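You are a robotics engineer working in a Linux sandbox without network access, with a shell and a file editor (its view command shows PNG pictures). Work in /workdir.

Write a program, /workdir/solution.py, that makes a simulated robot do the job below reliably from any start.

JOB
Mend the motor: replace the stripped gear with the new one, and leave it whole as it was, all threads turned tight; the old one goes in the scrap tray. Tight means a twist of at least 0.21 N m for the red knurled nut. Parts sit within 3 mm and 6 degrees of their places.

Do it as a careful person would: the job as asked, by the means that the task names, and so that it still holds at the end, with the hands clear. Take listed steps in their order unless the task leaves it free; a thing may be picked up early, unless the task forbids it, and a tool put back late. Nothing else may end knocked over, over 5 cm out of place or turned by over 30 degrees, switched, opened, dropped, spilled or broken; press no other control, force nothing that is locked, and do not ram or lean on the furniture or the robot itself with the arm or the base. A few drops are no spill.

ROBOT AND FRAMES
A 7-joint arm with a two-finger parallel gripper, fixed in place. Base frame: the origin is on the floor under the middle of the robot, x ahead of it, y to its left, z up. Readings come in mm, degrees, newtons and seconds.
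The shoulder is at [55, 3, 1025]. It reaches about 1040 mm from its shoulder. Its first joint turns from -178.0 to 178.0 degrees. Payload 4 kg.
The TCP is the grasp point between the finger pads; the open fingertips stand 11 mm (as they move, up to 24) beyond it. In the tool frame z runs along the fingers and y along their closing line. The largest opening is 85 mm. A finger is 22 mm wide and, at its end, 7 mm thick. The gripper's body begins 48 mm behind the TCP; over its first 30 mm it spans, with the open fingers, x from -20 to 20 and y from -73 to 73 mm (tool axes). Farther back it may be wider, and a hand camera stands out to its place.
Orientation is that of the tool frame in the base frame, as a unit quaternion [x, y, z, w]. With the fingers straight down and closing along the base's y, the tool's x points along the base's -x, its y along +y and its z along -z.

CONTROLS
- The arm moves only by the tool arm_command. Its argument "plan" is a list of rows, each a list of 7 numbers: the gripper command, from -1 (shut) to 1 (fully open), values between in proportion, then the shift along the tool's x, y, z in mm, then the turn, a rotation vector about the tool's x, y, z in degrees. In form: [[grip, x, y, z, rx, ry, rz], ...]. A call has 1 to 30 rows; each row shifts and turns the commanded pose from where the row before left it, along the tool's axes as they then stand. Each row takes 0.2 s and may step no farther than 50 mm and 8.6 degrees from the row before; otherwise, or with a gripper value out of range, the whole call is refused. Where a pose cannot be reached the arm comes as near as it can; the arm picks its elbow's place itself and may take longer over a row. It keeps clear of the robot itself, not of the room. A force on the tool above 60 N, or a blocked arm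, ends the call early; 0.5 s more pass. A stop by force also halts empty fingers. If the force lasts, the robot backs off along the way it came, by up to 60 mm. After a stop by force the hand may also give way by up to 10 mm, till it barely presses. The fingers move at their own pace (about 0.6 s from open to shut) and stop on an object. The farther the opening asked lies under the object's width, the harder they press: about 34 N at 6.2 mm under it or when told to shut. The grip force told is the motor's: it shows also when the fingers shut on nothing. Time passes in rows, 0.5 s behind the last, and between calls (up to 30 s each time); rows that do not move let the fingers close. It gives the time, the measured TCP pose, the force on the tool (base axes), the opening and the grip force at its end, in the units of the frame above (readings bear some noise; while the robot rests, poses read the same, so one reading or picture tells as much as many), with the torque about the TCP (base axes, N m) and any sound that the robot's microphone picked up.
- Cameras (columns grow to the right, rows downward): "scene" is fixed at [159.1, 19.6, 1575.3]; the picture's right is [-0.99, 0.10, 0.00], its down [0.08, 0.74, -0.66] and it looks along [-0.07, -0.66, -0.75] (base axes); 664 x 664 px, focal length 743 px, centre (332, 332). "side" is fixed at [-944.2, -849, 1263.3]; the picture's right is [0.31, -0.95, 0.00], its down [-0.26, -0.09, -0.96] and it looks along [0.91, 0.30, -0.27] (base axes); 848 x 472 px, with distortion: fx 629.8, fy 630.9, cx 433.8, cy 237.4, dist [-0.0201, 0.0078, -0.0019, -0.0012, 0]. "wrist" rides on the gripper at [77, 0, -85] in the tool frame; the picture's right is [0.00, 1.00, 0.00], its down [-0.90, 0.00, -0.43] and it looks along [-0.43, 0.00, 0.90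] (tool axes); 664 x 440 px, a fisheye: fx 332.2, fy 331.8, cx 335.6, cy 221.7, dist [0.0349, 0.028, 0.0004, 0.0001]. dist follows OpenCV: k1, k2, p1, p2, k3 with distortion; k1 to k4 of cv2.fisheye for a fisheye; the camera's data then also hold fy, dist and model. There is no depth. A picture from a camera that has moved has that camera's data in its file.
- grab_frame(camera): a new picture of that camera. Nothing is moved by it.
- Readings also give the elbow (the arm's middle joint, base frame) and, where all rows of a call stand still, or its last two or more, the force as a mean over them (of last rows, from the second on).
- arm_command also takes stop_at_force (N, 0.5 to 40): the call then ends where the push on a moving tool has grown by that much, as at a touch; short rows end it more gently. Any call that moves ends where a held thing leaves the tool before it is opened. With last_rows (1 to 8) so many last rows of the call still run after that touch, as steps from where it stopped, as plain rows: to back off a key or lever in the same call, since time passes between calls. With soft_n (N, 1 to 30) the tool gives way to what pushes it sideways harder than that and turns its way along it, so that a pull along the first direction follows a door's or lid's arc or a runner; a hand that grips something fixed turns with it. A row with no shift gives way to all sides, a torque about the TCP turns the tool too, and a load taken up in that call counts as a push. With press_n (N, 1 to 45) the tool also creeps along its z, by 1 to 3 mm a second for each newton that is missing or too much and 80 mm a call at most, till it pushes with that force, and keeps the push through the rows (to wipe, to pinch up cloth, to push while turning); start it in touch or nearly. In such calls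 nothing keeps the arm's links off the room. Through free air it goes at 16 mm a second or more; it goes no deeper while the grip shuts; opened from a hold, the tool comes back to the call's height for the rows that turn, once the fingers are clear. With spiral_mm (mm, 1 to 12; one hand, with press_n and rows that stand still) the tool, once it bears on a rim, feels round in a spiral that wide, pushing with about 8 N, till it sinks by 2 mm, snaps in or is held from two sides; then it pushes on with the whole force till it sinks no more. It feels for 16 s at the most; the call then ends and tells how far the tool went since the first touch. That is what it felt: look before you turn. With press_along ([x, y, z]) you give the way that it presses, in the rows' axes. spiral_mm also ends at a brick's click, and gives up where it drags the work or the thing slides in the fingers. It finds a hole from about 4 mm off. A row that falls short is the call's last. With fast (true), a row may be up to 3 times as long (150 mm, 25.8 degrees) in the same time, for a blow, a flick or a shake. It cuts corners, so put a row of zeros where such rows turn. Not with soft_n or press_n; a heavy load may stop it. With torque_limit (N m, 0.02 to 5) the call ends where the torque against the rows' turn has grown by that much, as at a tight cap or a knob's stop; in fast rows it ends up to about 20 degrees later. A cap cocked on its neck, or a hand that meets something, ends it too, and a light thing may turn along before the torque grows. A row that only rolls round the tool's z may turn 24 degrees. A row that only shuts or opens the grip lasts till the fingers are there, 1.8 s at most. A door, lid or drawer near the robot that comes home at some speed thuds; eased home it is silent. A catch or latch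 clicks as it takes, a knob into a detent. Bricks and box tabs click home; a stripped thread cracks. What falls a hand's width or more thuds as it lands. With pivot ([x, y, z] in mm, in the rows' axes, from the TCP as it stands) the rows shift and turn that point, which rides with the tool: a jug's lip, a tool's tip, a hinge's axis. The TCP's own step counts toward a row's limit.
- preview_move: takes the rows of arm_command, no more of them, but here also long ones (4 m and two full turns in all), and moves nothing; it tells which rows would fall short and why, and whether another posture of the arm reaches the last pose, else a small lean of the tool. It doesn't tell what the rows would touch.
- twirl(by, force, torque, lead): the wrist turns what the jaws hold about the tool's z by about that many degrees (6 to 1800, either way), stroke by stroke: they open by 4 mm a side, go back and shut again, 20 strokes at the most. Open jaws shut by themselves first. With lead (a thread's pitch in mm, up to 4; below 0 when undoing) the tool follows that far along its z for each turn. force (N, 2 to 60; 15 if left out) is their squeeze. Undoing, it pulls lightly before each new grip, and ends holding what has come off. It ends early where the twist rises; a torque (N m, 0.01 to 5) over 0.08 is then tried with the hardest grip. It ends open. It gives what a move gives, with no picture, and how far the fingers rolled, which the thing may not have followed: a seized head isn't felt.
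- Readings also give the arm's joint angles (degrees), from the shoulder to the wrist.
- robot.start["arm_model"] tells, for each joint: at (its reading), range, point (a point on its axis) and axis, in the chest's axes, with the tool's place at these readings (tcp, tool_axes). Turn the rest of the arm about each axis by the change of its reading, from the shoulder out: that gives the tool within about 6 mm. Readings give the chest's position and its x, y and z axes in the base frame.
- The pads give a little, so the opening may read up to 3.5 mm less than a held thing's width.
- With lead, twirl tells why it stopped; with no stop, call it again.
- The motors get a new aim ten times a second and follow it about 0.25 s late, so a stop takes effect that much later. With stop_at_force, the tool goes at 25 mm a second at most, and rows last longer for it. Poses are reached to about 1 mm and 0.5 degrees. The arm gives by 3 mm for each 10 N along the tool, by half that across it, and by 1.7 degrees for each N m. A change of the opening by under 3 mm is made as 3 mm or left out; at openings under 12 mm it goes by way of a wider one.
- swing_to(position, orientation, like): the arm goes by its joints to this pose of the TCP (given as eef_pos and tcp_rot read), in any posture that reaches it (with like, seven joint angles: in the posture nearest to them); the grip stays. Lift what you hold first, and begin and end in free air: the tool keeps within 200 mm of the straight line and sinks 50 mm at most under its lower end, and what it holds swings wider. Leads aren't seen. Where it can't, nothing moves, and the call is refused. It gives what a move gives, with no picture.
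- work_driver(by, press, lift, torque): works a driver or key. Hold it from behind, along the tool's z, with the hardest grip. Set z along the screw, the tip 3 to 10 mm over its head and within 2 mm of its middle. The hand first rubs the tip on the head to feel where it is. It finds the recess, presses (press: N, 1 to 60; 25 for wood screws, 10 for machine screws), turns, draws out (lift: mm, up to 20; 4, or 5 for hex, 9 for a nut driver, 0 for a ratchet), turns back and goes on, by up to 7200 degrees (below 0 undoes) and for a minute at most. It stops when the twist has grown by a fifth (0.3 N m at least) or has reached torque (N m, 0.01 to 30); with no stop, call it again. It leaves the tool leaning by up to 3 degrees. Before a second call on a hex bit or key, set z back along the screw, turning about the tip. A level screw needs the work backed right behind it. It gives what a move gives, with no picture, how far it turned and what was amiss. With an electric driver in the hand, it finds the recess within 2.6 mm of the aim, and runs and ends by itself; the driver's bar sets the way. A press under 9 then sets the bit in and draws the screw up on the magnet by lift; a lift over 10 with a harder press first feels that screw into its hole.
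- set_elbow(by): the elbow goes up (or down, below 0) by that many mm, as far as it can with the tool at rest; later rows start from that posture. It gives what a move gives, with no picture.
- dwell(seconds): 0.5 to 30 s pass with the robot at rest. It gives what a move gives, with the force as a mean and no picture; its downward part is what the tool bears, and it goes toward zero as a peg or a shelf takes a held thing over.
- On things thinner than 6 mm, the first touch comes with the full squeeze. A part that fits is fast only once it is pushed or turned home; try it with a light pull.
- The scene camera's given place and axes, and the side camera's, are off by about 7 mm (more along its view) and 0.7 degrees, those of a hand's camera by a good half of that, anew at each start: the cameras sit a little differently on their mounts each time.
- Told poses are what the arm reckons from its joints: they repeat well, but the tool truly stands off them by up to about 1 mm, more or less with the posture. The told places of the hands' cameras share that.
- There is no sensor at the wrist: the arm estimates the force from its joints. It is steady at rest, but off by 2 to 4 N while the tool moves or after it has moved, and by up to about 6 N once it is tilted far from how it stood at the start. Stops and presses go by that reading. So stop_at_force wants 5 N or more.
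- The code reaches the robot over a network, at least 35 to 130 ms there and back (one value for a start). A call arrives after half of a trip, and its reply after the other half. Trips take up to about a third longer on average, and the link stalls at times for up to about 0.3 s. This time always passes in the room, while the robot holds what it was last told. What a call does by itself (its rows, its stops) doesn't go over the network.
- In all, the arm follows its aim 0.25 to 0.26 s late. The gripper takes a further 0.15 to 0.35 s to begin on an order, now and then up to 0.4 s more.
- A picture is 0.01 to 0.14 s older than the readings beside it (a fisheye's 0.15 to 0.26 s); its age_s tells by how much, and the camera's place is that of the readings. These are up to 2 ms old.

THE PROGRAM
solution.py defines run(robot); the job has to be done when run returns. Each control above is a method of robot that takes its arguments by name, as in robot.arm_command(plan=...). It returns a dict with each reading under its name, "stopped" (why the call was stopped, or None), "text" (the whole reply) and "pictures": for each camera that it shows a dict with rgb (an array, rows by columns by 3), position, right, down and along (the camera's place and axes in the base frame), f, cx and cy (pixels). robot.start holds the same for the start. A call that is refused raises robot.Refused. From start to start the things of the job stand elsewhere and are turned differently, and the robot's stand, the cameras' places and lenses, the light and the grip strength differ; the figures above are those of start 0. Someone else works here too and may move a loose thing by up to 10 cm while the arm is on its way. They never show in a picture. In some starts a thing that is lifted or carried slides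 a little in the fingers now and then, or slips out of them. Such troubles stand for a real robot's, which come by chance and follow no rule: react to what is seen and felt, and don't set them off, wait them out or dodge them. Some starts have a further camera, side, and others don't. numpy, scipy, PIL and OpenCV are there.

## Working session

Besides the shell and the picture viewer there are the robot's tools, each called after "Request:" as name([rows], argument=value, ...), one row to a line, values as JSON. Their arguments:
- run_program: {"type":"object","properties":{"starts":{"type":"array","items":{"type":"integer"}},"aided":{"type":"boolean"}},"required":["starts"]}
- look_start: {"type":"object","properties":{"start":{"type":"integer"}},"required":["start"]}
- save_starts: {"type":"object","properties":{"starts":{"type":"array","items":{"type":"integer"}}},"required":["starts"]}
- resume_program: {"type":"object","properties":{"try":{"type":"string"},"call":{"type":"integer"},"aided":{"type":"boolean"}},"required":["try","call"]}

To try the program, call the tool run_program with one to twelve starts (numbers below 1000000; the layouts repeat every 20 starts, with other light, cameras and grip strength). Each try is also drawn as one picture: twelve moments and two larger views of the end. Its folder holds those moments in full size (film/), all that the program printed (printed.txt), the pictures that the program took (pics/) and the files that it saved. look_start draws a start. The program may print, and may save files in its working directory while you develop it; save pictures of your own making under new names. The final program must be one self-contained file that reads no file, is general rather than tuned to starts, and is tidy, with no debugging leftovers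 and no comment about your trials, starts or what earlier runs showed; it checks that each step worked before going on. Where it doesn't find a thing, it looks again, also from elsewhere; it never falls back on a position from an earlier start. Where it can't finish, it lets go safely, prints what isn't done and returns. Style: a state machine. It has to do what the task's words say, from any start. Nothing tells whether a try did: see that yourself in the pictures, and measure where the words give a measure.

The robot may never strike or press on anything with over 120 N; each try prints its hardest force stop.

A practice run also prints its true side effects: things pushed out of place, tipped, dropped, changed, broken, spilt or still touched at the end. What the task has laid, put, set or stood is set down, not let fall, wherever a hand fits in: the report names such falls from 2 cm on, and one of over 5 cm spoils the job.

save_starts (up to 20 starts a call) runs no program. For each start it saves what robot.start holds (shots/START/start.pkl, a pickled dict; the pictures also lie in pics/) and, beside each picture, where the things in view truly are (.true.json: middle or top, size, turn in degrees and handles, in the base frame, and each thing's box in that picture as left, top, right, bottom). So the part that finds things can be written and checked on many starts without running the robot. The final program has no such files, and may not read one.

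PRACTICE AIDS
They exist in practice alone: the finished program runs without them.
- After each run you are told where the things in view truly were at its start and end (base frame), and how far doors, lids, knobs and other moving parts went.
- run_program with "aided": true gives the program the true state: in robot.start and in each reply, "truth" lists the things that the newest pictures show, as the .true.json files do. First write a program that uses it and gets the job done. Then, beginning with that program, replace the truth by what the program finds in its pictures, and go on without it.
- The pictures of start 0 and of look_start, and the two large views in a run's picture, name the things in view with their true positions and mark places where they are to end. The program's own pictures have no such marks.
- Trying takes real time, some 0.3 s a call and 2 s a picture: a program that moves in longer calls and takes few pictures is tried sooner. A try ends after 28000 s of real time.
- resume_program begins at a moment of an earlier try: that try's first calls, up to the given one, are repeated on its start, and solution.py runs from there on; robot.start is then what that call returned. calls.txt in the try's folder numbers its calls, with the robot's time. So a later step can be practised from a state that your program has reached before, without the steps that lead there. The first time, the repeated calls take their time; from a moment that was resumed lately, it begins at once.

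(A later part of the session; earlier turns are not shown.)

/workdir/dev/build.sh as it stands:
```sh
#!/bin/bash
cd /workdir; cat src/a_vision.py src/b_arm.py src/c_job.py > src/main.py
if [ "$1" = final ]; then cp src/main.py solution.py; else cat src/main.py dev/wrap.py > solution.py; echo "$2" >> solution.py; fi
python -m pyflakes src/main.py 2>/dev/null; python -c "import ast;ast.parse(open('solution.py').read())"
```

```bash
cd /workdir; dev/build.sh dev "DROP = 0
_on_mat = Mender.on_mat
Mender.on_mat = lambda s, view, thing, centre, half: [] if half == 140 and apart(s.arm.position, centre) < 40 and _rng.random() < 0.8 else _on_mat(s, view, thing, centre, half)"; tail -4 solution.py
```

```text
    except Exception: _log(_tb.format_exc()); _bi.print('EXC', _tb.format_exc()[-600:])
DROP = 0
_on_mat = Mender.on_mat
Mender.on_mat = lambda s, view, thing, centre, half: [] if half == 140 and apart(s.arm.position, centre) < 40 and _rng.random() < 0.8 else _on_mat(s, view, thing, centre, half)
```

Request:
run_program(starts=[41,54,45,52], aided=true)

```text
start 41: the program ran to its end; ended at 658 s after 406 calls; force stops 0; side effects: none; picture: runs/019_start41/film.png
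truly, at the start (base frame, mm): new gear middle [271.0, -786.0, 748.0], turned -4.0 degrees; gear middle [241.0, -674.0, 812.0], turned -135.0 degrees; gear middle [279.0, -636.0, 812.0], turned -135.0 degrees; black retaining plate middle [244.0, -639.0, 828.0], turned -135.0 degrees; brass axle sleeve middle [249.0, -644.0, 844.0], turned -135.0 degrees; red knurled nut middle [249.0, -644.0, 859.0], turned -135.0 degrees; stripped gear middle [228.0, -622.0, 812.0], turned -135.0 degrees; scrap tray top [143.0, -578.0, 746.0], turned -135.0 degrees; yellow rig lead middle [524.0, -250.0, 745.0]; red rig lead middle [429.0, -345.0, 745.0]; yellow lead plug middle [589.0, -366.0, 748.0], turned -135.0 degrees; red lead plug middle [545.0, -411.0, 748.0], turned -135.0 degrees; yellow lead plug middle [640.0, -315.0, 748.0], turned -135.0 degrees; red lead plug middle [494.0, -462.0, 748.0], turned -135.0 degrees
truly, at the end (base frame, mm): new gear middle [228.0, -622.0, 812.0], turned -26.0 degrees; gear middle [241.0, -674.0, 812.0], turned -135.0 degrees; gear middle [279.0, -636.0, 812.0], turned -135.0 degrees; black retaining plate middle [244.0, -639.0, 828.0], turned -136.0 degrees; brass axle sleeve middle [250.0, -644.0, 844.0], turned -135.0 degrees; red knurled nut middle [249.0, -644.0, 859.0], turned 68.0 degrees; stripped gear middle [145.0, -578.0, 752.0], turned -123.0 degrees; scrap tray top [143.0, -578.0, 746.0], turned -135.0 degrees; scrap tray middle [143.0, -578.0, 756.0], turned -135.0 degrees; red rig lead middle [429.0, -345.0, 745.0]; red lead plug middle [494.0, -462.0, 748.0], turned -135.0 degrees; red lead plug middle [545.0, -411.0, 748.0], turned -135.0 degrees; leaflet middle [445.0, -840.0, 875.0], turned -133.0 degrees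; yellow lead plug middle [589.0, -366.0, 748.0], turned -135.0 degrees; yellow rig lead middle [524.0, -250.0, 745.0]
192 PARK: the new gear slipped out of the fingers
406 The motor is mended: new gear in, nut tight, stripped gear in the scrap tray.

start 54: the program ran to its end; ended at 591 s after 359 calls; force stops 0; side effects: none; picture: runs/019_start54/film.png
truly, at the start (base frame, mm): new gear middle [451.0, -393.0, 748.0], turned 165.0 degrees; gear middle [418.0, -568.0, 812.0], turned -135.0 degrees; gear middle [456.0, -530.0, 812.0], turned -135.0 degrees; black retaining plate middle [421.0, -533.0, 828.0], turned -135.0 degrees; brass axle sleeve middle [426.0, -538.0, 844.0], turned -135.0 degrees; red knurled nut middle [426.0, -538.0, 859.0], turned -135.0 degrees; stripped gear middle [404.0, -516.0, 812.0], turned -135.0 degrees; scrap tray top [554.0, -439.0, 746.0], turned -135.0 degrees; scrap tray middle [554.0, -439.0, 756.0], turned -135.0 degrees; red rig lead middle [605.0, -239.0, 745.0]
truly, at the end (base frame, mm): new gear middle [405.0, -516.0, 812.0], turned 150.0 degrees; gear middle [418.0, -568.0, 812.0], turned -135.0 degrees; gear middle [456.0, -530.0, 812.0], turned -135.0 degrees; black retaining plate middle [421.0, -533.0, 828.0], turned -135.0 degrees; brass axle sleeve middle [427.0, -539.0, 844.0], turned 180.0 degrees; red knurled nut middle [426.0, -538.0, 859.0], turned -155.0 degrees; stripped gear middle [552.0, -439.0, 752.0], turned -136.0 degrees; scrap tray top [554.0, -439.0, 746.0], turned -135.0 degrees; scrap tray middle [554.0, -439.0, 756.0], turned -135.0 degrees; red lead plug middle [671.0, -356.0, 748.0], turned -135.0 degrees; red rig lead middle [605.0, -239.0, 745.0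]; red lead plug middle [722.0, -305.0, 748.0], turned -135.0 degrees; leaflet middle [619.0, -713.0, 875.0], turned -134.0 degrees; yellow lead plug middle [766.0, -260.0, 748.0], turned -135.0 degrees; yellow rig lead middle [701.0, -144.0, 745.0]; yellow lead plug middle [817.0, -209.0, 748.0], turned -135.0 degrees
214 GRASP: the fingers missed the retaining plate
359 The motor is mended: new gear in, nut tight, stripped gear in the scrap tray.

start 45: the program ran to its end; ended at 544 s after 367 calls; force stops 0; side effects: none; picture: runs/019_start45/film.png
truly, at the start (base frame, mm): new gear middle [270.0, -415.0, 748.0], turned -116.0 degrees; gear middle [241.0, -603.0, 812.0], turned -135.0 degrees; gear middle [279.0, -565.0, 812.0], turned -135.0 degrees; black retaining plate middle [244.0, -568.0, 828.0], turned -135.0 degrees; brass axle sleeve middle [249.0, -574.0, 844.0], turned -135.0 degrees; red knurled nut middle [249.0, -574.0, 859.0], turned -135.0 degrees; stripped gear middle [228.0, -552.0, 812.0], turned -135.0 degrees; scrap tray top [377.0, -475.0, 746.0], turned -135.0 degrees; scrap tray middle [377.0, -475.0, 756.0], turned -135.0 degrees
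truly, at the end (base frame, mm): new gear middle [228.0, -552.0, 812.0], turned -116.0 degrees; gear middle [241.0, -603.0, 812.0], turned -135.0 degrees; gear middle [279.0, -565.0, 812.0], turned -135.0 degrees; black retaining plate middle [244.0, -568.0, 828.0], turned -135.0 degrees; brass axle sleeve middle [250.0, -574.0, 844.0], turned -135.0 degrees; red knurled nut middle [249.0, -574.0, 859.0], turned 71.0 degrees; stripped gear middle [376.0, -475.0, 752.0], turned -135.0 degrees; scrap tray top [377.0, -475.0, 746.0], turned -135.0 degrees; scrap tray middle [377.0, -475.0, 756.0], turned -135.0 degrees; leaflet middle [420.0, -728.0, 875.0], turned -138.0 degrees; red lead plug middle [494.0, -391.0, 748.0], turned -135.0 degrees; green driver board middle [26.0, -773.0, 761.0], turned -45.0 degrees; red rig lead middle [429.0, -275.0, 745.0]; red lead plug middle [545.0, -340.0, 748.0], turned -135.0 degrees
367 The motor is mended: new gear in, nut tight, stripped gear in the scrap tray.

start 52: the program ran to its end; ended at 593 s after 374 calls; force stops 0; side effects: none; picture: runs/019_start52/film.png
truly, at the start (base frame, mm): new gear middle [86.0, -463.0, 748.0], turned 146.0 degrees; gear middle [277.0, -427.0, 812.0], turned -135.0 degrees; gear middle [315.0, -389.0, 812.0], turned -135.0 degrees; black retaining plate middle [279.0, -391.0, 828.0], turned -135.0 degrees; brass axle sleeve middle [285.0, -397.0, 844.0], turned -135.0 degrees; red knurled nut middle [285.0, -397.0, 859.0], turned -135.0 degrees; stripped gear middle [263.0, -375.0, 812.0], turned -135.0 degrees; scrap tray top [412.0, -298.0, 746.0], turned -135.0 degrees; green driver board middle [61.0, -596.0, 761.0], turned -45.0 degrees; black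 interface board middle [-1.0, -658.0, 761.0], turned -45.0 degrees; board rest middle [1.0, -660.0, 749.0], turned -135.0 degrees
truly, at the end (base frame, mm): new gear middle [263.0, -375.0, 812.0], turned -124.0 degrees; gear middle [277.0, -427.0, 812.0], turned -135.0 degrees; gear middle [315.0, -389.0, 812.0], turned -135.0 degrees; black retaining plate middle [280.0, -392.0, 828.0], turned -134.0 degrees; brass axle sleeve middle [285.0, -397.0, 844.0], turned -134.0 degrees; red knurled nut middle [285.0, -397.0, 859.0], turned 85.0 degrees; stripped gear middle [412.0, -298.0, 752.0], turned -136.0 degrees; scrap tray top [412.0, -298.0, 746.0], turned -135.0 degrees; scrap tray middle [412.0, -298.0, 756.0], turned -135.0 degrees; red lead plug middle [529.0, -214.0, 748.0], turned -135.0 degrees; red rig lead middle [464.0, -98.0, 745.0]; red lead plug middle [580.0, -163.0, 748.0], turned -135.0 degrees; leaflet middle [482.0, -596.0, 875.0], turned -136.0 degrees; yellow lead plug middle [625.0, -119.0, 748.0], turned -135.0 degrees; yellow rig lead middle [560.0, -2.0, 745.0]; yellow lead plug middle [676.0, -68.0, 748.0], turned -135.0 degrees
225 GRASP: the fingers missed the retaining plate
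374 The motor is mended: new gear in, nut tight, stripped gear in the scrap tray.
```

```bash
cd /workdir; dev/build.sh final; cp -r src versions/src_v5; cp solution.py versions/final_v5.py; grep -n -i -E "truth|open\(|pickle|DROP|start [0-9]|debug" solution.py; tail -3 solution.py; wc solution.py
```

```text
def run(robot):
    Mender(robot).run()
 1342  7744 64735 solution.py
```

Request:
run_program(starts=[100,101,102,103,104,105,106,107,108,109], aided=false)

```text
start 100: the program ran to its end; ended at 606 s after 380 calls; force stops 0; side effects: none; picture: runs/020_start100/film.png
truly, at the start (base frame, mm): new gear middle [132.0, -686.0, 748.0], turned 176.0 degrees; gear middle [171.0, -603.0, 812.0], turned -135.0 degrees; gear middle [209.0, -565.0, 812.0], turned -135.0 degrees; black retaining plate middle [173.0, -568.0, 828.0], turned -135.0 degrees; brass axle sleeve middle [179.0, -574.0, 844.0], turned -135.0 degrees; red knurled nut middle [179.0, -574.0, 859.0], turned -135.0 degrees; stripped gear middle [157.0, -552.0, 812.0], turned -135.0 degrees; scrap tray top [54.0, -506.0, 746.0], turned -180.0 degrees; red rig lead middle [358.0, -275.0, 745.0]; yellow rig lead middle [454.0, -179.0, 745.0]; red lead plug middle [474.0, -340.0, 748.0], turned -135.0 degrees; red lead plug middle [423.0, -391.0, 748.0], turned -135.0 degrees; yellow lead plug middle [519.0, -295.0, 748.0], turned -135.0 degrees; yellow lead plug middle [570.0, -245.0, 748.0], turned -135.0 degrees
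truly, at the end (base frame, mm): new gear middle [157.0, -552.0, 812.0], turned -139.0 degrees; gear middle [171.0, -603.0, 812.0], turned -135.0 degrees; gear middle [209.0, -565.0, 812.0], turned -135.0 degrees; black retaining plate middle [174.0, -568.0, 828.0], turned -135.0 degrees; brass axle sleeve middle [179.0, -574.0, 844.0], turned -105.0 degrees; red knurled nut middle [179.0, -574.0, 859.0], turned 79.0 degrees; stripped gear middle [55.0, -506.0, 752.0], turned 1.0 degrees; scrap tray top [54.0, -506.0, 746.0], turned -180.0 degrees; scrap tray middle [54.0, -506.0, 756.0], turned -180.0 degrees; green driver board middle [-45.0, -773.0, 761.0], turned -45.0 degrees; leaflet middle [363.0, -741.0, 875.0], turned -136.0 degrees; black interface board middle [-107.0, -835.0, 761.0], turned -45.0 degrees; board rest middle [-105.0, -837.0, 749.0], turned -135.0 degrees; red rig lead middle [358.0, -275.0, 745.0]; red lead plug middle [423.0, -391.0, 748.0], turned -135.0 degrees
the red nut is on the mat
the brass sleeve is on the mat
the retaining plate is on the mat
the stripped gear is in the scrap tray
the new gear is on the motor
the retaining plate is on the motor
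the brass sleeve is on the motor
the red nut is on the motor
the stripped gear is in the scrap tray
The motor is mended: new gear in, nut tight, stripped gear in the scrap tray.

start 101: the program ran to its end; ended at 569 s after 356 calls; force stops 0; side effects: none; picture: runs/020_start101/film.png
truly, at the start (base frame, mm): new gear middle [271.0, -786.0, 748.0], turned -4.0 degrees; gear middle [241.0, -674.0, 812.0], turned -135.0 degrees; gear middle [279.0, -636.0, 812.0], turned -135.0 degrees; black retaining plate middle [244.0, -639.0, 828.0], turned -135.0 degrees; brass axle sleeve middle [249.0, -644.0, 844.0], turned -135.0 degrees; red knurled nut middle [249.0, -644.0, 859.0], turned -135.0 degrees; stripped gear middle [228.0, -622.0, 812.0], turned -135.0 degrees; scrap tray top [143.0, -578.0, 746.0], turned -135.0 degrees; scrap tray middle [143.0, -578.0, 756.0], turned -135.0 degrees
truly, at the end (base frame, mm): new gear middle [228.0, -622.0, 812.0], turned -3.0 degrees; gear middle [241.0, -674.0, 812.0], turned -135.0 degrees; gear middle [279.0, -636.0, 812.0], turned -135.0 degrees; black retaining plate middle [244.0, -639.0, 828.0], turned -135.0 degrees; brass axle sleeve middle [250.0, -644.0, 844.0], turned -135.0 degrees; red knurled nut middle [249.0, -644.0, 859.0], turned 71.0 degrees; stripped gear middle [142.0, -579.0, 752.0], turned -135.0 degrees; scrap tray top [143.0, -578.0, 746.0], turned -135.0 degrees; scrap tray middle [143.0, -578.0, 756.0], turned -135.0 degrees; green driver board middle [26.0, -844.0, 761.0], turned -45.0 degrees; leaflet middle [445.0, -840.0, 875.0], turned -133.0 degrees; black interface board middle [-36.0, -906.0, 761.0], turned -45.0 degrees; red rig lead middle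 [429.0, -345.0, 745.0]; red lead plug middle [494.0, -462.0, 748.0], turned -135.0 degrees; board rest middle [-34.0, -908.0, 749.0], turned -135.0 degrees
the red nut is on the mat
the brass sleeve is on the mat
the retaining plate is on the mat
the stripped gear is in the scrap tray
the new gear is on the motor
the retaining plate is on the motor
the brass sleeve is on the motor
the red nut is on the motor
the stripped gear is in the scrap tray
The motor is mended: new gear in, nut tight, stripped gear in the scrap tray.

start 102: the program ran to its end; ended at 568 s after 363 calls; force stops 0; side effects: none; picture: runs/020_start102/film.png
truly, at the start (base frame, mm): new gear middle [340.0, -610.0, 748.0], turned -17.0 degrees; gear middle [241.0, -603.0, 812.0], turned -135.0 degrees; gear middle [279.0, -565.0, 812.0], turned -135.0 degrees; black retaining plate middle [244.0, -568.0, 828.0], turned -135.0 degrees; brass axle sleeve middle [249.0, -574.0, 844.0], turned -135.0 degrees; red knurled nut middle [249.0, -574.0, 859.0], turned -135.0 degrees; stripped gear middle [228.0, -552.0, 812.0], turned -135.0 degrees; scrap tray top [377.0, -475.0, 746.0], turned -135.0 degrees; red rig lead middle [429.0, -275.0, 745.0]
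truly, at the end (base frame, mm): new gear middle [228.0, -552.0, 812.0], turned -2.0 degrees; gear middle [241.0, -603.0, 812.0], turned -135.0 degrees; gear middle [279.0, -565.0, 812.0], turned -135.0 degrees; black retaining plate middle [244.0, -568.0, 828.0], turned -135.0 degrees; brass axle sleeve middle [250.0, -574.0, 844.0], turned -150.0 degrees; red knurled nut middle [249.0, -574.0, 859.0], turned 68.0 degrees; stripped gear middle [377.0, -474.0, 752.0], turned -135.0 degrees; scrap tray top [377.0, -475.0, 746.0], turned -135.0 degrees; scrap tray middle [377.0, -475.0, 756.0], turned -135.0 degrees; red lead plug middle [494.0, -391.0, 748.0], turned -135.0 degrees; red rig lead middle [429.0, -275.0, 745.0]; red lead plug middle [545.0, -340.0, 748.0], turned -135.0 degrees; leaflet middle [417.0, -741.0, 875.0], turned -136.0 degrees; yellow lead plug middle [589.0, -296.0, 748.0], turned -135.0 degrees; yellow rig lead middle [524.0, -179.0, 745.0]; yellow lead plug middle [640.0, -245.0, 748.0], turned -135.0 degrees
the red nut is on the mat
the brass sleeve is on the mat
the retaining plate is on the mat
the stripped gear is in the scrap tray
the new gear is on the motor
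the retaining plate is on the motor
the brass sleeve is on the motor
the red nut is on the motor
the stripped gear is in the scrap tray
The motor is mended: new gear in, nut tight, stripped gear in the scrap tray.

start 103: the program ran to its end; ended at 523 s after 334 calls; force stops 0; side effects: none; picture: runs/020_start103/film.png
truly, at the start (base frame, mm): new gear middle [156.0, -637.0, 748.0], turned 69.0 degrees; gear middle [277.0, -568.0, 812.0], turned -135.0 degrees; gear middle [315.0, -530.0, 812.0], turned -135.0 degrees; black retaining plate middle [279.0, -533.0, 828.0], turned -135.0 degrees; brass axle sleeve middle [285.0, -538.0, 844.0], turned -135.0 degrees; red knurled nut middle [285.0, -538.0, 859.0], turned -135.0 degrees; stripped gear middle [263.0, -516.0, 812.0], turned -135.0 degrees; scrap tray top [124.0, -489.0, 746.0], turned 84.0 degrees; scrap tray middle [124.0, -489.0, 756.0], turned 84.0 degrees; green driver board middle [62.0, -738.0, 761.0], turned -45.0 degrees
truly, at the end (base frame, mm): new gear middle [263.0, -516.0, 812.0], turned 24.0 degrees; gear middle [277.0, -568.0, 812.0], turned -135.0 degrees; gear middle [315.0, -530.0, 812.0], turned -135.0 degrees; black retaining plate middle [280.0, -533.0, 828.0], turned -135.0 degrees; brass axle sleeve middle [285.0, -539.0, 844.0], turned -134.0 degrees; red knurled nut middle [285.0, -538.0, 859.0], turned 73.0 degrees; stripped gear middle [125.0, -490.0, 752.0], turned -97.0 degrees; scrap tray top [124.0, -489.0, 746.0], turned 84.0 degrees; scrap tray middle [124.0, -489.0, 756.0], turned 84.0 degrees; green driver board middle [62.0, -738.0, 761.0], turned -45.0 degrees; black interface board middle [-1.0, -800.0, 761.0], turned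 -45.0 degrees; board rest middle [1.0, -802.0, 749.0], turned -135.0 degrees; leaflet middle [490.0, -727.0, 875.0], turned -130.0 degrees
the red nut is on the mat
the brass sleeve is on the mat
the retaining plate is on the mat
the stripped gear is in the scrap tray
the new gear is on the motor
the retaining plate is on the motor
the brass sleeve is on the motor
the red nut is on the motor
the stripped gear is in the scrap tray
The motor is mended: new gear in, nut tight, stripped gear in the scrap tray.

start 104: the program ran to its end; ended at 579 s after 361 calls; force stops 0; side effects: none; picture: runs/020_start104/film.png
truly, at the start (base frame, mm): new gear middle [189.0, -762.0, 748.0], turned -59.0 degrees; gear middle [241.0, -674.0, 812.0], turned -135.0 degrees; gear middle [279.0, -636.0, 812.0], turned -135.0 degrees; black retaining plate middle [244.0, -639.0, 828.0], turned -135.0 degrees; brass axle sleeve middle [249.0, -644.0, 844.0], turned -135.0 degrees; red knurled nut middle [249.0, -644.0, 859.0], turned -135.0 degrees; stripped gear middle [228.0, -622.0, 812.0], turned -135.0 degrees; scrap tray top [377.0, -545.0, 746.0], turned -135.0 degrees; red rig lead middle [429.0, -345.0, 745.0]; yellow rig lead middle [524.0, -250.0, 745.0]; red lead plug middle [494.0, -462.0, 748.0], turned -135.0 degrees; red lead plug middle [545.0, -411.0, 748.0], turned -135.0 degrees; yellow lead plug middle [589.0, -366.0, 748.0], turned -135.0 degrees; scrap tray middle [377.0, -545.0, 756.0], turned -135.0 degrees
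truly, at the end (base frame, mm): new gear middle [228.0, -622.0, 812.0], turned -90.0 degrees; gear middle [241.0, -674.0, 812.0], turned -135.0 degrees; gear middle [279.0, -636.0, 812.0], turned -135.0 degrees; black retaining plate middle [245.0, -639.0, 828.0], turned -135.0 degrees; brass axle sleeve middle [250.0, -644.0, 844.0], turned -151.0 degrees; red knurled nut middle [249.0, -644.0, 859.0], turned 65.0 degrees; stripped gear middle [378.0, -544.0, 752.0], turned -135.0 degrees; scrap tray top [377.0, -545.0, 746.0], turned -135.0 degrees; scrap tray middle [377.0, -545.0, 756.0], turned -135.0 degrees; red lead plug middle [494.0, -462.0, 748.0], turned -135.0 degrees; red rig lead middle [429.0, -345.0, 745.0]; red lead plug middle [545.0, -411.0, 748.0], turned -135.0 degrees; leaflet middle [442.0, -826.0, 875.0], turned -127.0 degrees; yellow lead plug middle [589.0, -366.0, 748.0], turned -135.0 degrees; yellow rig lead middle [524.0, -250.0, 745.0]; yellow lead plug middle [640.0, -315.0, 748.0], turned -135.0 degrees
the red nut is on the mat
the brass sleeve is on the mat
the retaining plate is on the mat
the stripped gear is in the scrap tray
the new gear is on the motor
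the retaining plate is on the motor
the brass sleeve is on the motor
GRASP: the fingers missed the red nut
the red nut is on the motor
the stripped gear is in the scrap tray
The motor is mended: new gear in, nut tight, stripped gear in the scrap tray.

start 105: the program ran to its end; ended at 579 s after 332 calls; force stops 0; side effects: none; picture: runs/020_start105/film.png
truly, at the start (base frame, mm): new gear middle [270.0, -415.0, 748.0], turned -116.0 degrees; gear middle [241.0, -603.0, 812.0], turned -135.0 degrees; gear middle [279.0, -565.0, 812.0], turned -135.0 degrees; black retaining plate middle [244.0, -568.0, 828.0], turned -135.0 degrees; brass axle sleeve middle [249.0, -574.0, 844.0], turned -135.0 degrees; red knurled nut middle [249.0, -574.0, 859.0], turned -135.0 degrees; stripped gear middle [228.0, -552.0, 812.0], turned -135.0 degrees; scrap tray top [377.0, -475.0, 746.0], turned -135.0 degrees
truly, at the end (base frame, mm): new gear middle [227.0, -552.0, 812.0], turned -117.0 degrees; gear middle [241.0, -603.0, 812.0], turned -135.0 degrees; gear middle [279.0, -565.0, 812.0], turned -135.0 degrees; black retaining plate middle [244.0, -569.0, 828.0], turned -135.0 degrees; brass axle sleeve middle [250.0, -574.0, 844.0], turned -135.0 degrees; red knurled nut middle [249.0, -574.0, 859.0], turned 69.0 degrees; stripped gear middle [377.0, -474.0, 752.0], turned -135.0 degrees; scrap tray top [377.0, -475.0, 746.0], turned -135.0 degrees; scrap tray middle [377.0, -475.0, 756.0], turned -135.0 degrees; red lead plug middle [494.0, -391.0, 748.0], turned -135.0 degrees; leaflet middle [420.0, -728.0, 875.0], turned -138.0 degrees; red rig lead middle [429.0, -275.0, 745.0]; red lead plug middle [545.0, -340.0, 748.0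], turned -135.0 degrees; yellow lead plug middle [589.0, -296.0, 748.0], turned -135.0 degrees; yellow rig lead middle [524.0, -179.0, 745.0]; yellow lead plug middle [640.0, -245.0, 748.0], turned -135.0 degrees
the red nut is on the mat
the brass sleeve is on the mat
the retaining plate is on the mat
the stripped gear is in the scrap tray
the new gear is on the motor
the retaining plate is on the motor
the brass sleeve is on the motor
the red nut is on the motor
the stripped gear is in the scrap tray
The motor is mended: new gear in, nut tight, stripped gear in the scrap tray.

start 106: the program ran to its end; ended at 555 s after 363 calls; force stops 0; side effects: none; picture: runs/020_start106/film.png
truly, at the start (base frame, mm): new gear middle [84.0, -670.0, 748.0], turned -49.0 degrees; gear middle [206.0, -639.0, 812.0], turned -135.0 degrees; gear middle [244.0, -601.0, 812.0], turned -135.0 degrees; black retaining plate middle [209.0, -603.0, 828.0], turned -135.0 degrees; brass axle sleeve middle [214.0, -609.0, 844.0], turned -135.0 degrees; red knurled nut middle [214.0, -609.0, 859.0], turned -135.0 degrees; stripped gear middle [192.0, -587.0, 812.0], turned -135.0 degrees; scrap tray top [341.0, -510.0, 746.0], turned -135.0 degrees; red rig lead middle [393.0, -310.0, 745.0]; red lead plug middle [459.0, -426.0, 748.0], turned -135.0 degrees; red lead plug middle [510.0, -375.0, 748.0], turned -135.0 degrees; yellow rig lead middle [489.0, -215.0, 745.0]; scrap tray middle [341.0, -510.0, 756.0], turned -135.0 degrees; yellow lead plug middle [554.0, -331.0, 748.0], turned -135.0 degrees; yellow lead plug middle [605.0, -280.0, 748.0], turned -135.0 degrees
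truly, at the end (base frame, mm): new gear middle [192.0, -587.0, 812.0], turned -58.0 degrees; gear middle [206.0, -639.0, 812.0], turned -135.0 degrees; gear middle [244.0, -601.0, 812.0], turned -135.0 degrees; black retaining plate middle [209.0, -604.0, 828.0], turned -134.0 degrees; brass axle sleeve middle [215.0, -610.0, 844.0], turned 175.0 degrees; red knurled nut middle [214.0, -609.0, 859.0], turned 69.0 degrees; stripped gear middle [341.0, -510.0, 752.0], turned -136.0 degrees; scrap tray top [341.0, -510.0, 746.0], turned -135.0 degrees; scrap tray middle [341.0, -510.0, 756.0], turned -135.0 degrees; red lead plug middle [459.0, -426.0, 748.0], turned -135.0 degrees; red rig lead middle [393.0, -310.0, 745.0]; leaflet middle [410.0, -766.0, 875.0], turned -128.0 degrees; red lead plug middle [510.0, -375.0, 748.0], turned -135.0 degrees; yellow lead plug middle [554.0, -331.0, 748.0], turned -135.0 degrees; yellow rig lead middle [489.0, -215.0, 745.0]; yellow lead plug middle [605.0, -280.0, 748.0], turned -135.0 degrees
the red nut is on the mat
PARK: the brass sleeve slipped out of the fingers
the brass sleeve is on the mat
the retaining plate is on the mat
the stripped gear is in the scrap tray
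the new gear is on the motor
INSTALL: the retaining plate slipped out of the fingers
the retaining plate is on the motor
the brass sleeve is on the motor
the red nut is on the motor
the stripped gear is in the scrap tray
The motor is mended: new gear in, nut tight, stripped gear in the scrap tray.

start 107: the program ran to its end; ended at 607 s after 373 calls; force stops 0; side effects: none; picture: runs/020_start107/film.png
truly, at the start (base frame, mm): new gear middle [246.0, -792.0, 748.0], turned 112.0 degrees; gear middle [277.0, -639.0, 812.0], turned -135.0 degrees; gear middle [315.0, -601.0, 812.0], turned -135.0 degrees; black retaining plate middle [279.0, -603.0, 828.0], turned -135.0 degrees; brass axle sleeve middle [285.0, -609.0, 844.0], turned -135.0 degrees; red knurled nut middle [285.0, -609.0, 859.0], turned -135.0 degrees; stripped gear middle [263.0, -587.0, 812.0], turned -135.0 degrees; scrap tray top [412.0, -510.0, 746.0], turned -135.0 degrees; yellow rig lead middle [560.0, -214.0, 745.0]; red rig lead middle [464.0, -310.0, 745.0]; yellow lead plug middle [625.0, -331.0, 748.0], turned -135.0 degrees; red lead plug middle [580.0, -375.0, 748.0], turned -135.0 degrees; yellow lead plug middle [676.0, -280.0, 748.0], turned -135.0 degrees; red lead plug middle [529.0, -426.0, 748.0], turned -135.0 degrees
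truly, at the end (base frame, mm): new gear middle [263.0, -587.0, 812.0], turned 106.0 degrees; gear middle [277.0, -639.0, 812.0], turned -135.0 degrees; gear middle [315.0, -601.0, 812.0], turned -135.0 degrees; black retaining plate middle [280.0, -604.0, 828.0], turned -135.0 degrees; brass axle sleeve middle [286.0, -609.0, 844.0], turned -135.0 degrees; red knurled nut middle [285.0, -609.0, 859.0], turned 73.0 degrees; stripped gear middle [412.0, -510.0, 752.0], turned -135.0 degrees; scrap tray top [412.0, -510.0, 746.0], turned -135.0 degrees; scrap tray middle [412.0, -510.0, 756.0], turned -135.0 degrees; red lead plug middle [529.0, -426.0, 748.0], turned -135.0 degrees; red rig lead middle [464.0, -310.0, 745.0]; red lead plug middle [580.0, -375.0, 748.0], turned -135.0 degrees; leaflet middle [488.0, -810.0, 875.0], turned -136.0 degrees; yellow lead plug middle [625.0, -331.0, 748.0], turned -135.0 degrees; yellow rig lead middle [560.0, -214.0, 745.0]; yellow lead plug middle [676.0, -280.0, 748.0], turned -135.0 degrees
the red nut is on the mat
the brass sleeve is on the mat
the retaining plate is on the mat
the stripped gear is in the scrap tray
GRASP: the fingers missed the new gear
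the new gear is on the motor
the retaining plate is on the motor
the brass sleeve is on the motor
the red nut is on the motor
the stripped gear is in the scrap tray
The motor is mended: new gear in, nut tight, stripped gear in the scrap tray.

start 108: the program ran to its end; ended at 616 s after 395 calls; force stops 0; side effects: none; picture: runs/020_start108/film.png
truly, at the start (base frame, mm): new gear middle [675.0, -378.0, 748.0], turned -86.0 degrees; gear middle [648.0, -256.0, 812.0], turned -90.0 degrees; gear middle [648.0, -202.0, 812.0], turned -90.0 degrees; black retaining plate middle [624.0, -229.0, 828.0], turned -90.0 degrees; brass axle sleeve middle [632.0, -229.0, 844.0], turned -90.0 degrees; red knurled nut middle [632.0, -229.0, 859.0], turned -90.0 degrees; stripped gear middle [601.0, -229.0, 812.0], turned -90.0 degrees; scrap tray top [652.0, -69.0, 746.0], turned -90.0 degrees; red rig lead middle [547.0, 109.0, 745.0]; yellow rig lead middle [547.0, 244.0, 745.0]; red lead plug middle [676.0, 145.0, 748.0], turned -90.0 degrees; yellow lead plug middle [676.0, 208.0, 748.0], turned -90.0 degrees; red lead plug middle [676.0, 73.0, 748.0], turned -90.0 degrees; yellow lead plug middle [676.0, 280.0, 748.0], turned -90.0 degrees; scrap tray middle [652.0, -69.0, 756.0], turned -90.0 degrees
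truly, at the end (base frame, mm): new gear middle [601.0, -229.0, 812.0], turned -75.0 degrees; gear middle [648.0, -256.0, 812.0], turned -90.0 degrees; gear middle [648.0, -202.0, 812.0], turned -90.0 degrees; black retaining plate middle [625.0, -229.0, 828.0], turned -90.0 degrees; brass axle sleeve middle [633.0, -229.0, 844.0], turned -90.0 degrees; red knurled nut middle [632.0, -229.0, 859.0], turned 122.0 degrees; stripped gear middle [652.0, -69.0, 752.0], turned -101.0 degrees; scrap tray top [652.0, -69.0, 746.0], turned -90.0 degrees; scrap tray middle [652.0, -69.0, 756.0], turned -90.0 degrees; red lead plug middle [676.0, 73.0, 748.0], turned -90.0 degrees; leaflet middle [861.0, -229.0, 875.0], turned -94.0 degrees; red rig lead middle [547.0, 109.0, 745.0]; red lead plug middle [676.0, 145.0, 748.0], turned -90.0 degrees; yellow lead plug middle [676.0, 208.0, 748.0], turned -90.0 degrees; yellow rig lead middle [547.0, 244.0, 745.0]; yellow lead plug middle [676.0, 280.0, 748.0], turned -90.0 degrees
the red nut is on the mat
the brass sleeve is on the mat
the retaining plate is on the mat
the stripped gear is in the scrap tray
GRASP: the fingers missed the new gear
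the new gear is on the motor
the retaining plate is on the motor
the brass sleeve is on the motor
the red nut is on the motor
the stripped gear is in the scrap tray
The motor is mended: new gear in, nut tight, stripped gear in the scrap tray.

start 109: the program ran to its end; ended at 541 s after 326 calls; force stops 0; side effects: none; picture: runs/020_start109/film.png
truly, at the start (base frame, mm): new gear middle [500.0, -391.0, 748.0], turned 166.0 degrees; gear middle [598.0, -306.0, 812.0], turned -90.0 degrees; gear middle [598.0, -252.0, 812.0], turned -90.0 degrees; black retaining plate middle [574.0, -279.0, 828.0], turned -90.0 degrees; brass axle sleeve middle [582.0, -279.0, 844.0], turned -90.0 degrees; red knurled nut middle [582.0, -279.0, 859.0], turned -90.0 degrees; stripped gear middle [551.0, -279.0, 812.0], turned -90.0 degrees; scrap tray top [602.0, -119.0, 746.0], turned -90.0 degrees; scrap tray middle [602.0, -119.0, 756.0], turned -90.0 degrees; red rig lead middle [497.0, 59.0, 745.0]; red lead plug middle [626.0, 23.0, 748.0], turned -90.0 degrees
truly, at the end (base frame, mm): new gear middle [552.0, -279.0, 812.0], turned 152.0 degrees; gear middle [598.0, -306.0, 812.0], turned -90.0 degrees; gear middle [598.0, -252.0, 812.0], turned -90.0 degrees; black retaining plate middle [575.0, -278.0, 828.0], turned -90.0 degrees; brass axle sleeve middle [583.0, -279.0, 844.0], turned -90.0 degrees; red knurled nut middle [582.0, -279.0, 859.0], turned 114.0 degrees; stripped gear middle [603.0, -118.0, 752.0], turned -89.0 degrees; scrap tray top [602.0, -119.0, 746.0], turned -90.0 degrees; scrap tray middle [602.0, -119.0, 756.0], turned -90.0 degrees; red lead plug middle [626.0, 23.0, 748.0], turned -90.0 degrees;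 red rig lead middle [497.0, 59.0, 745.0]; red lead plug middle [626.0, 95.0, 748.0], turned -90.0 degrees; leaflet middle [845.0, -274.0, 875.0], turned -83.0 degrees; yellow lead plug middle [626.0, 158.0, 748.0], turned -90.0 degrees; yellow rig lead middle [497.0, 194.0, 745.0]; yellow lead plug middle [626.0, 230.0, 748.0], turned -90.0 degrees
the red nut is on the mat
the brass sleeve is on the mat
the retaining plate is on the mat
the stripped gear is in the scrap tray
the new gear is on the motor
the retaining plate is on the motor
the brass sleeve is on the motor
the red nut is on the motor
the stripped gear is in the scrap tray
The motor is mended: new gear in, nut tight, stripped gear in the scrap tray.
```

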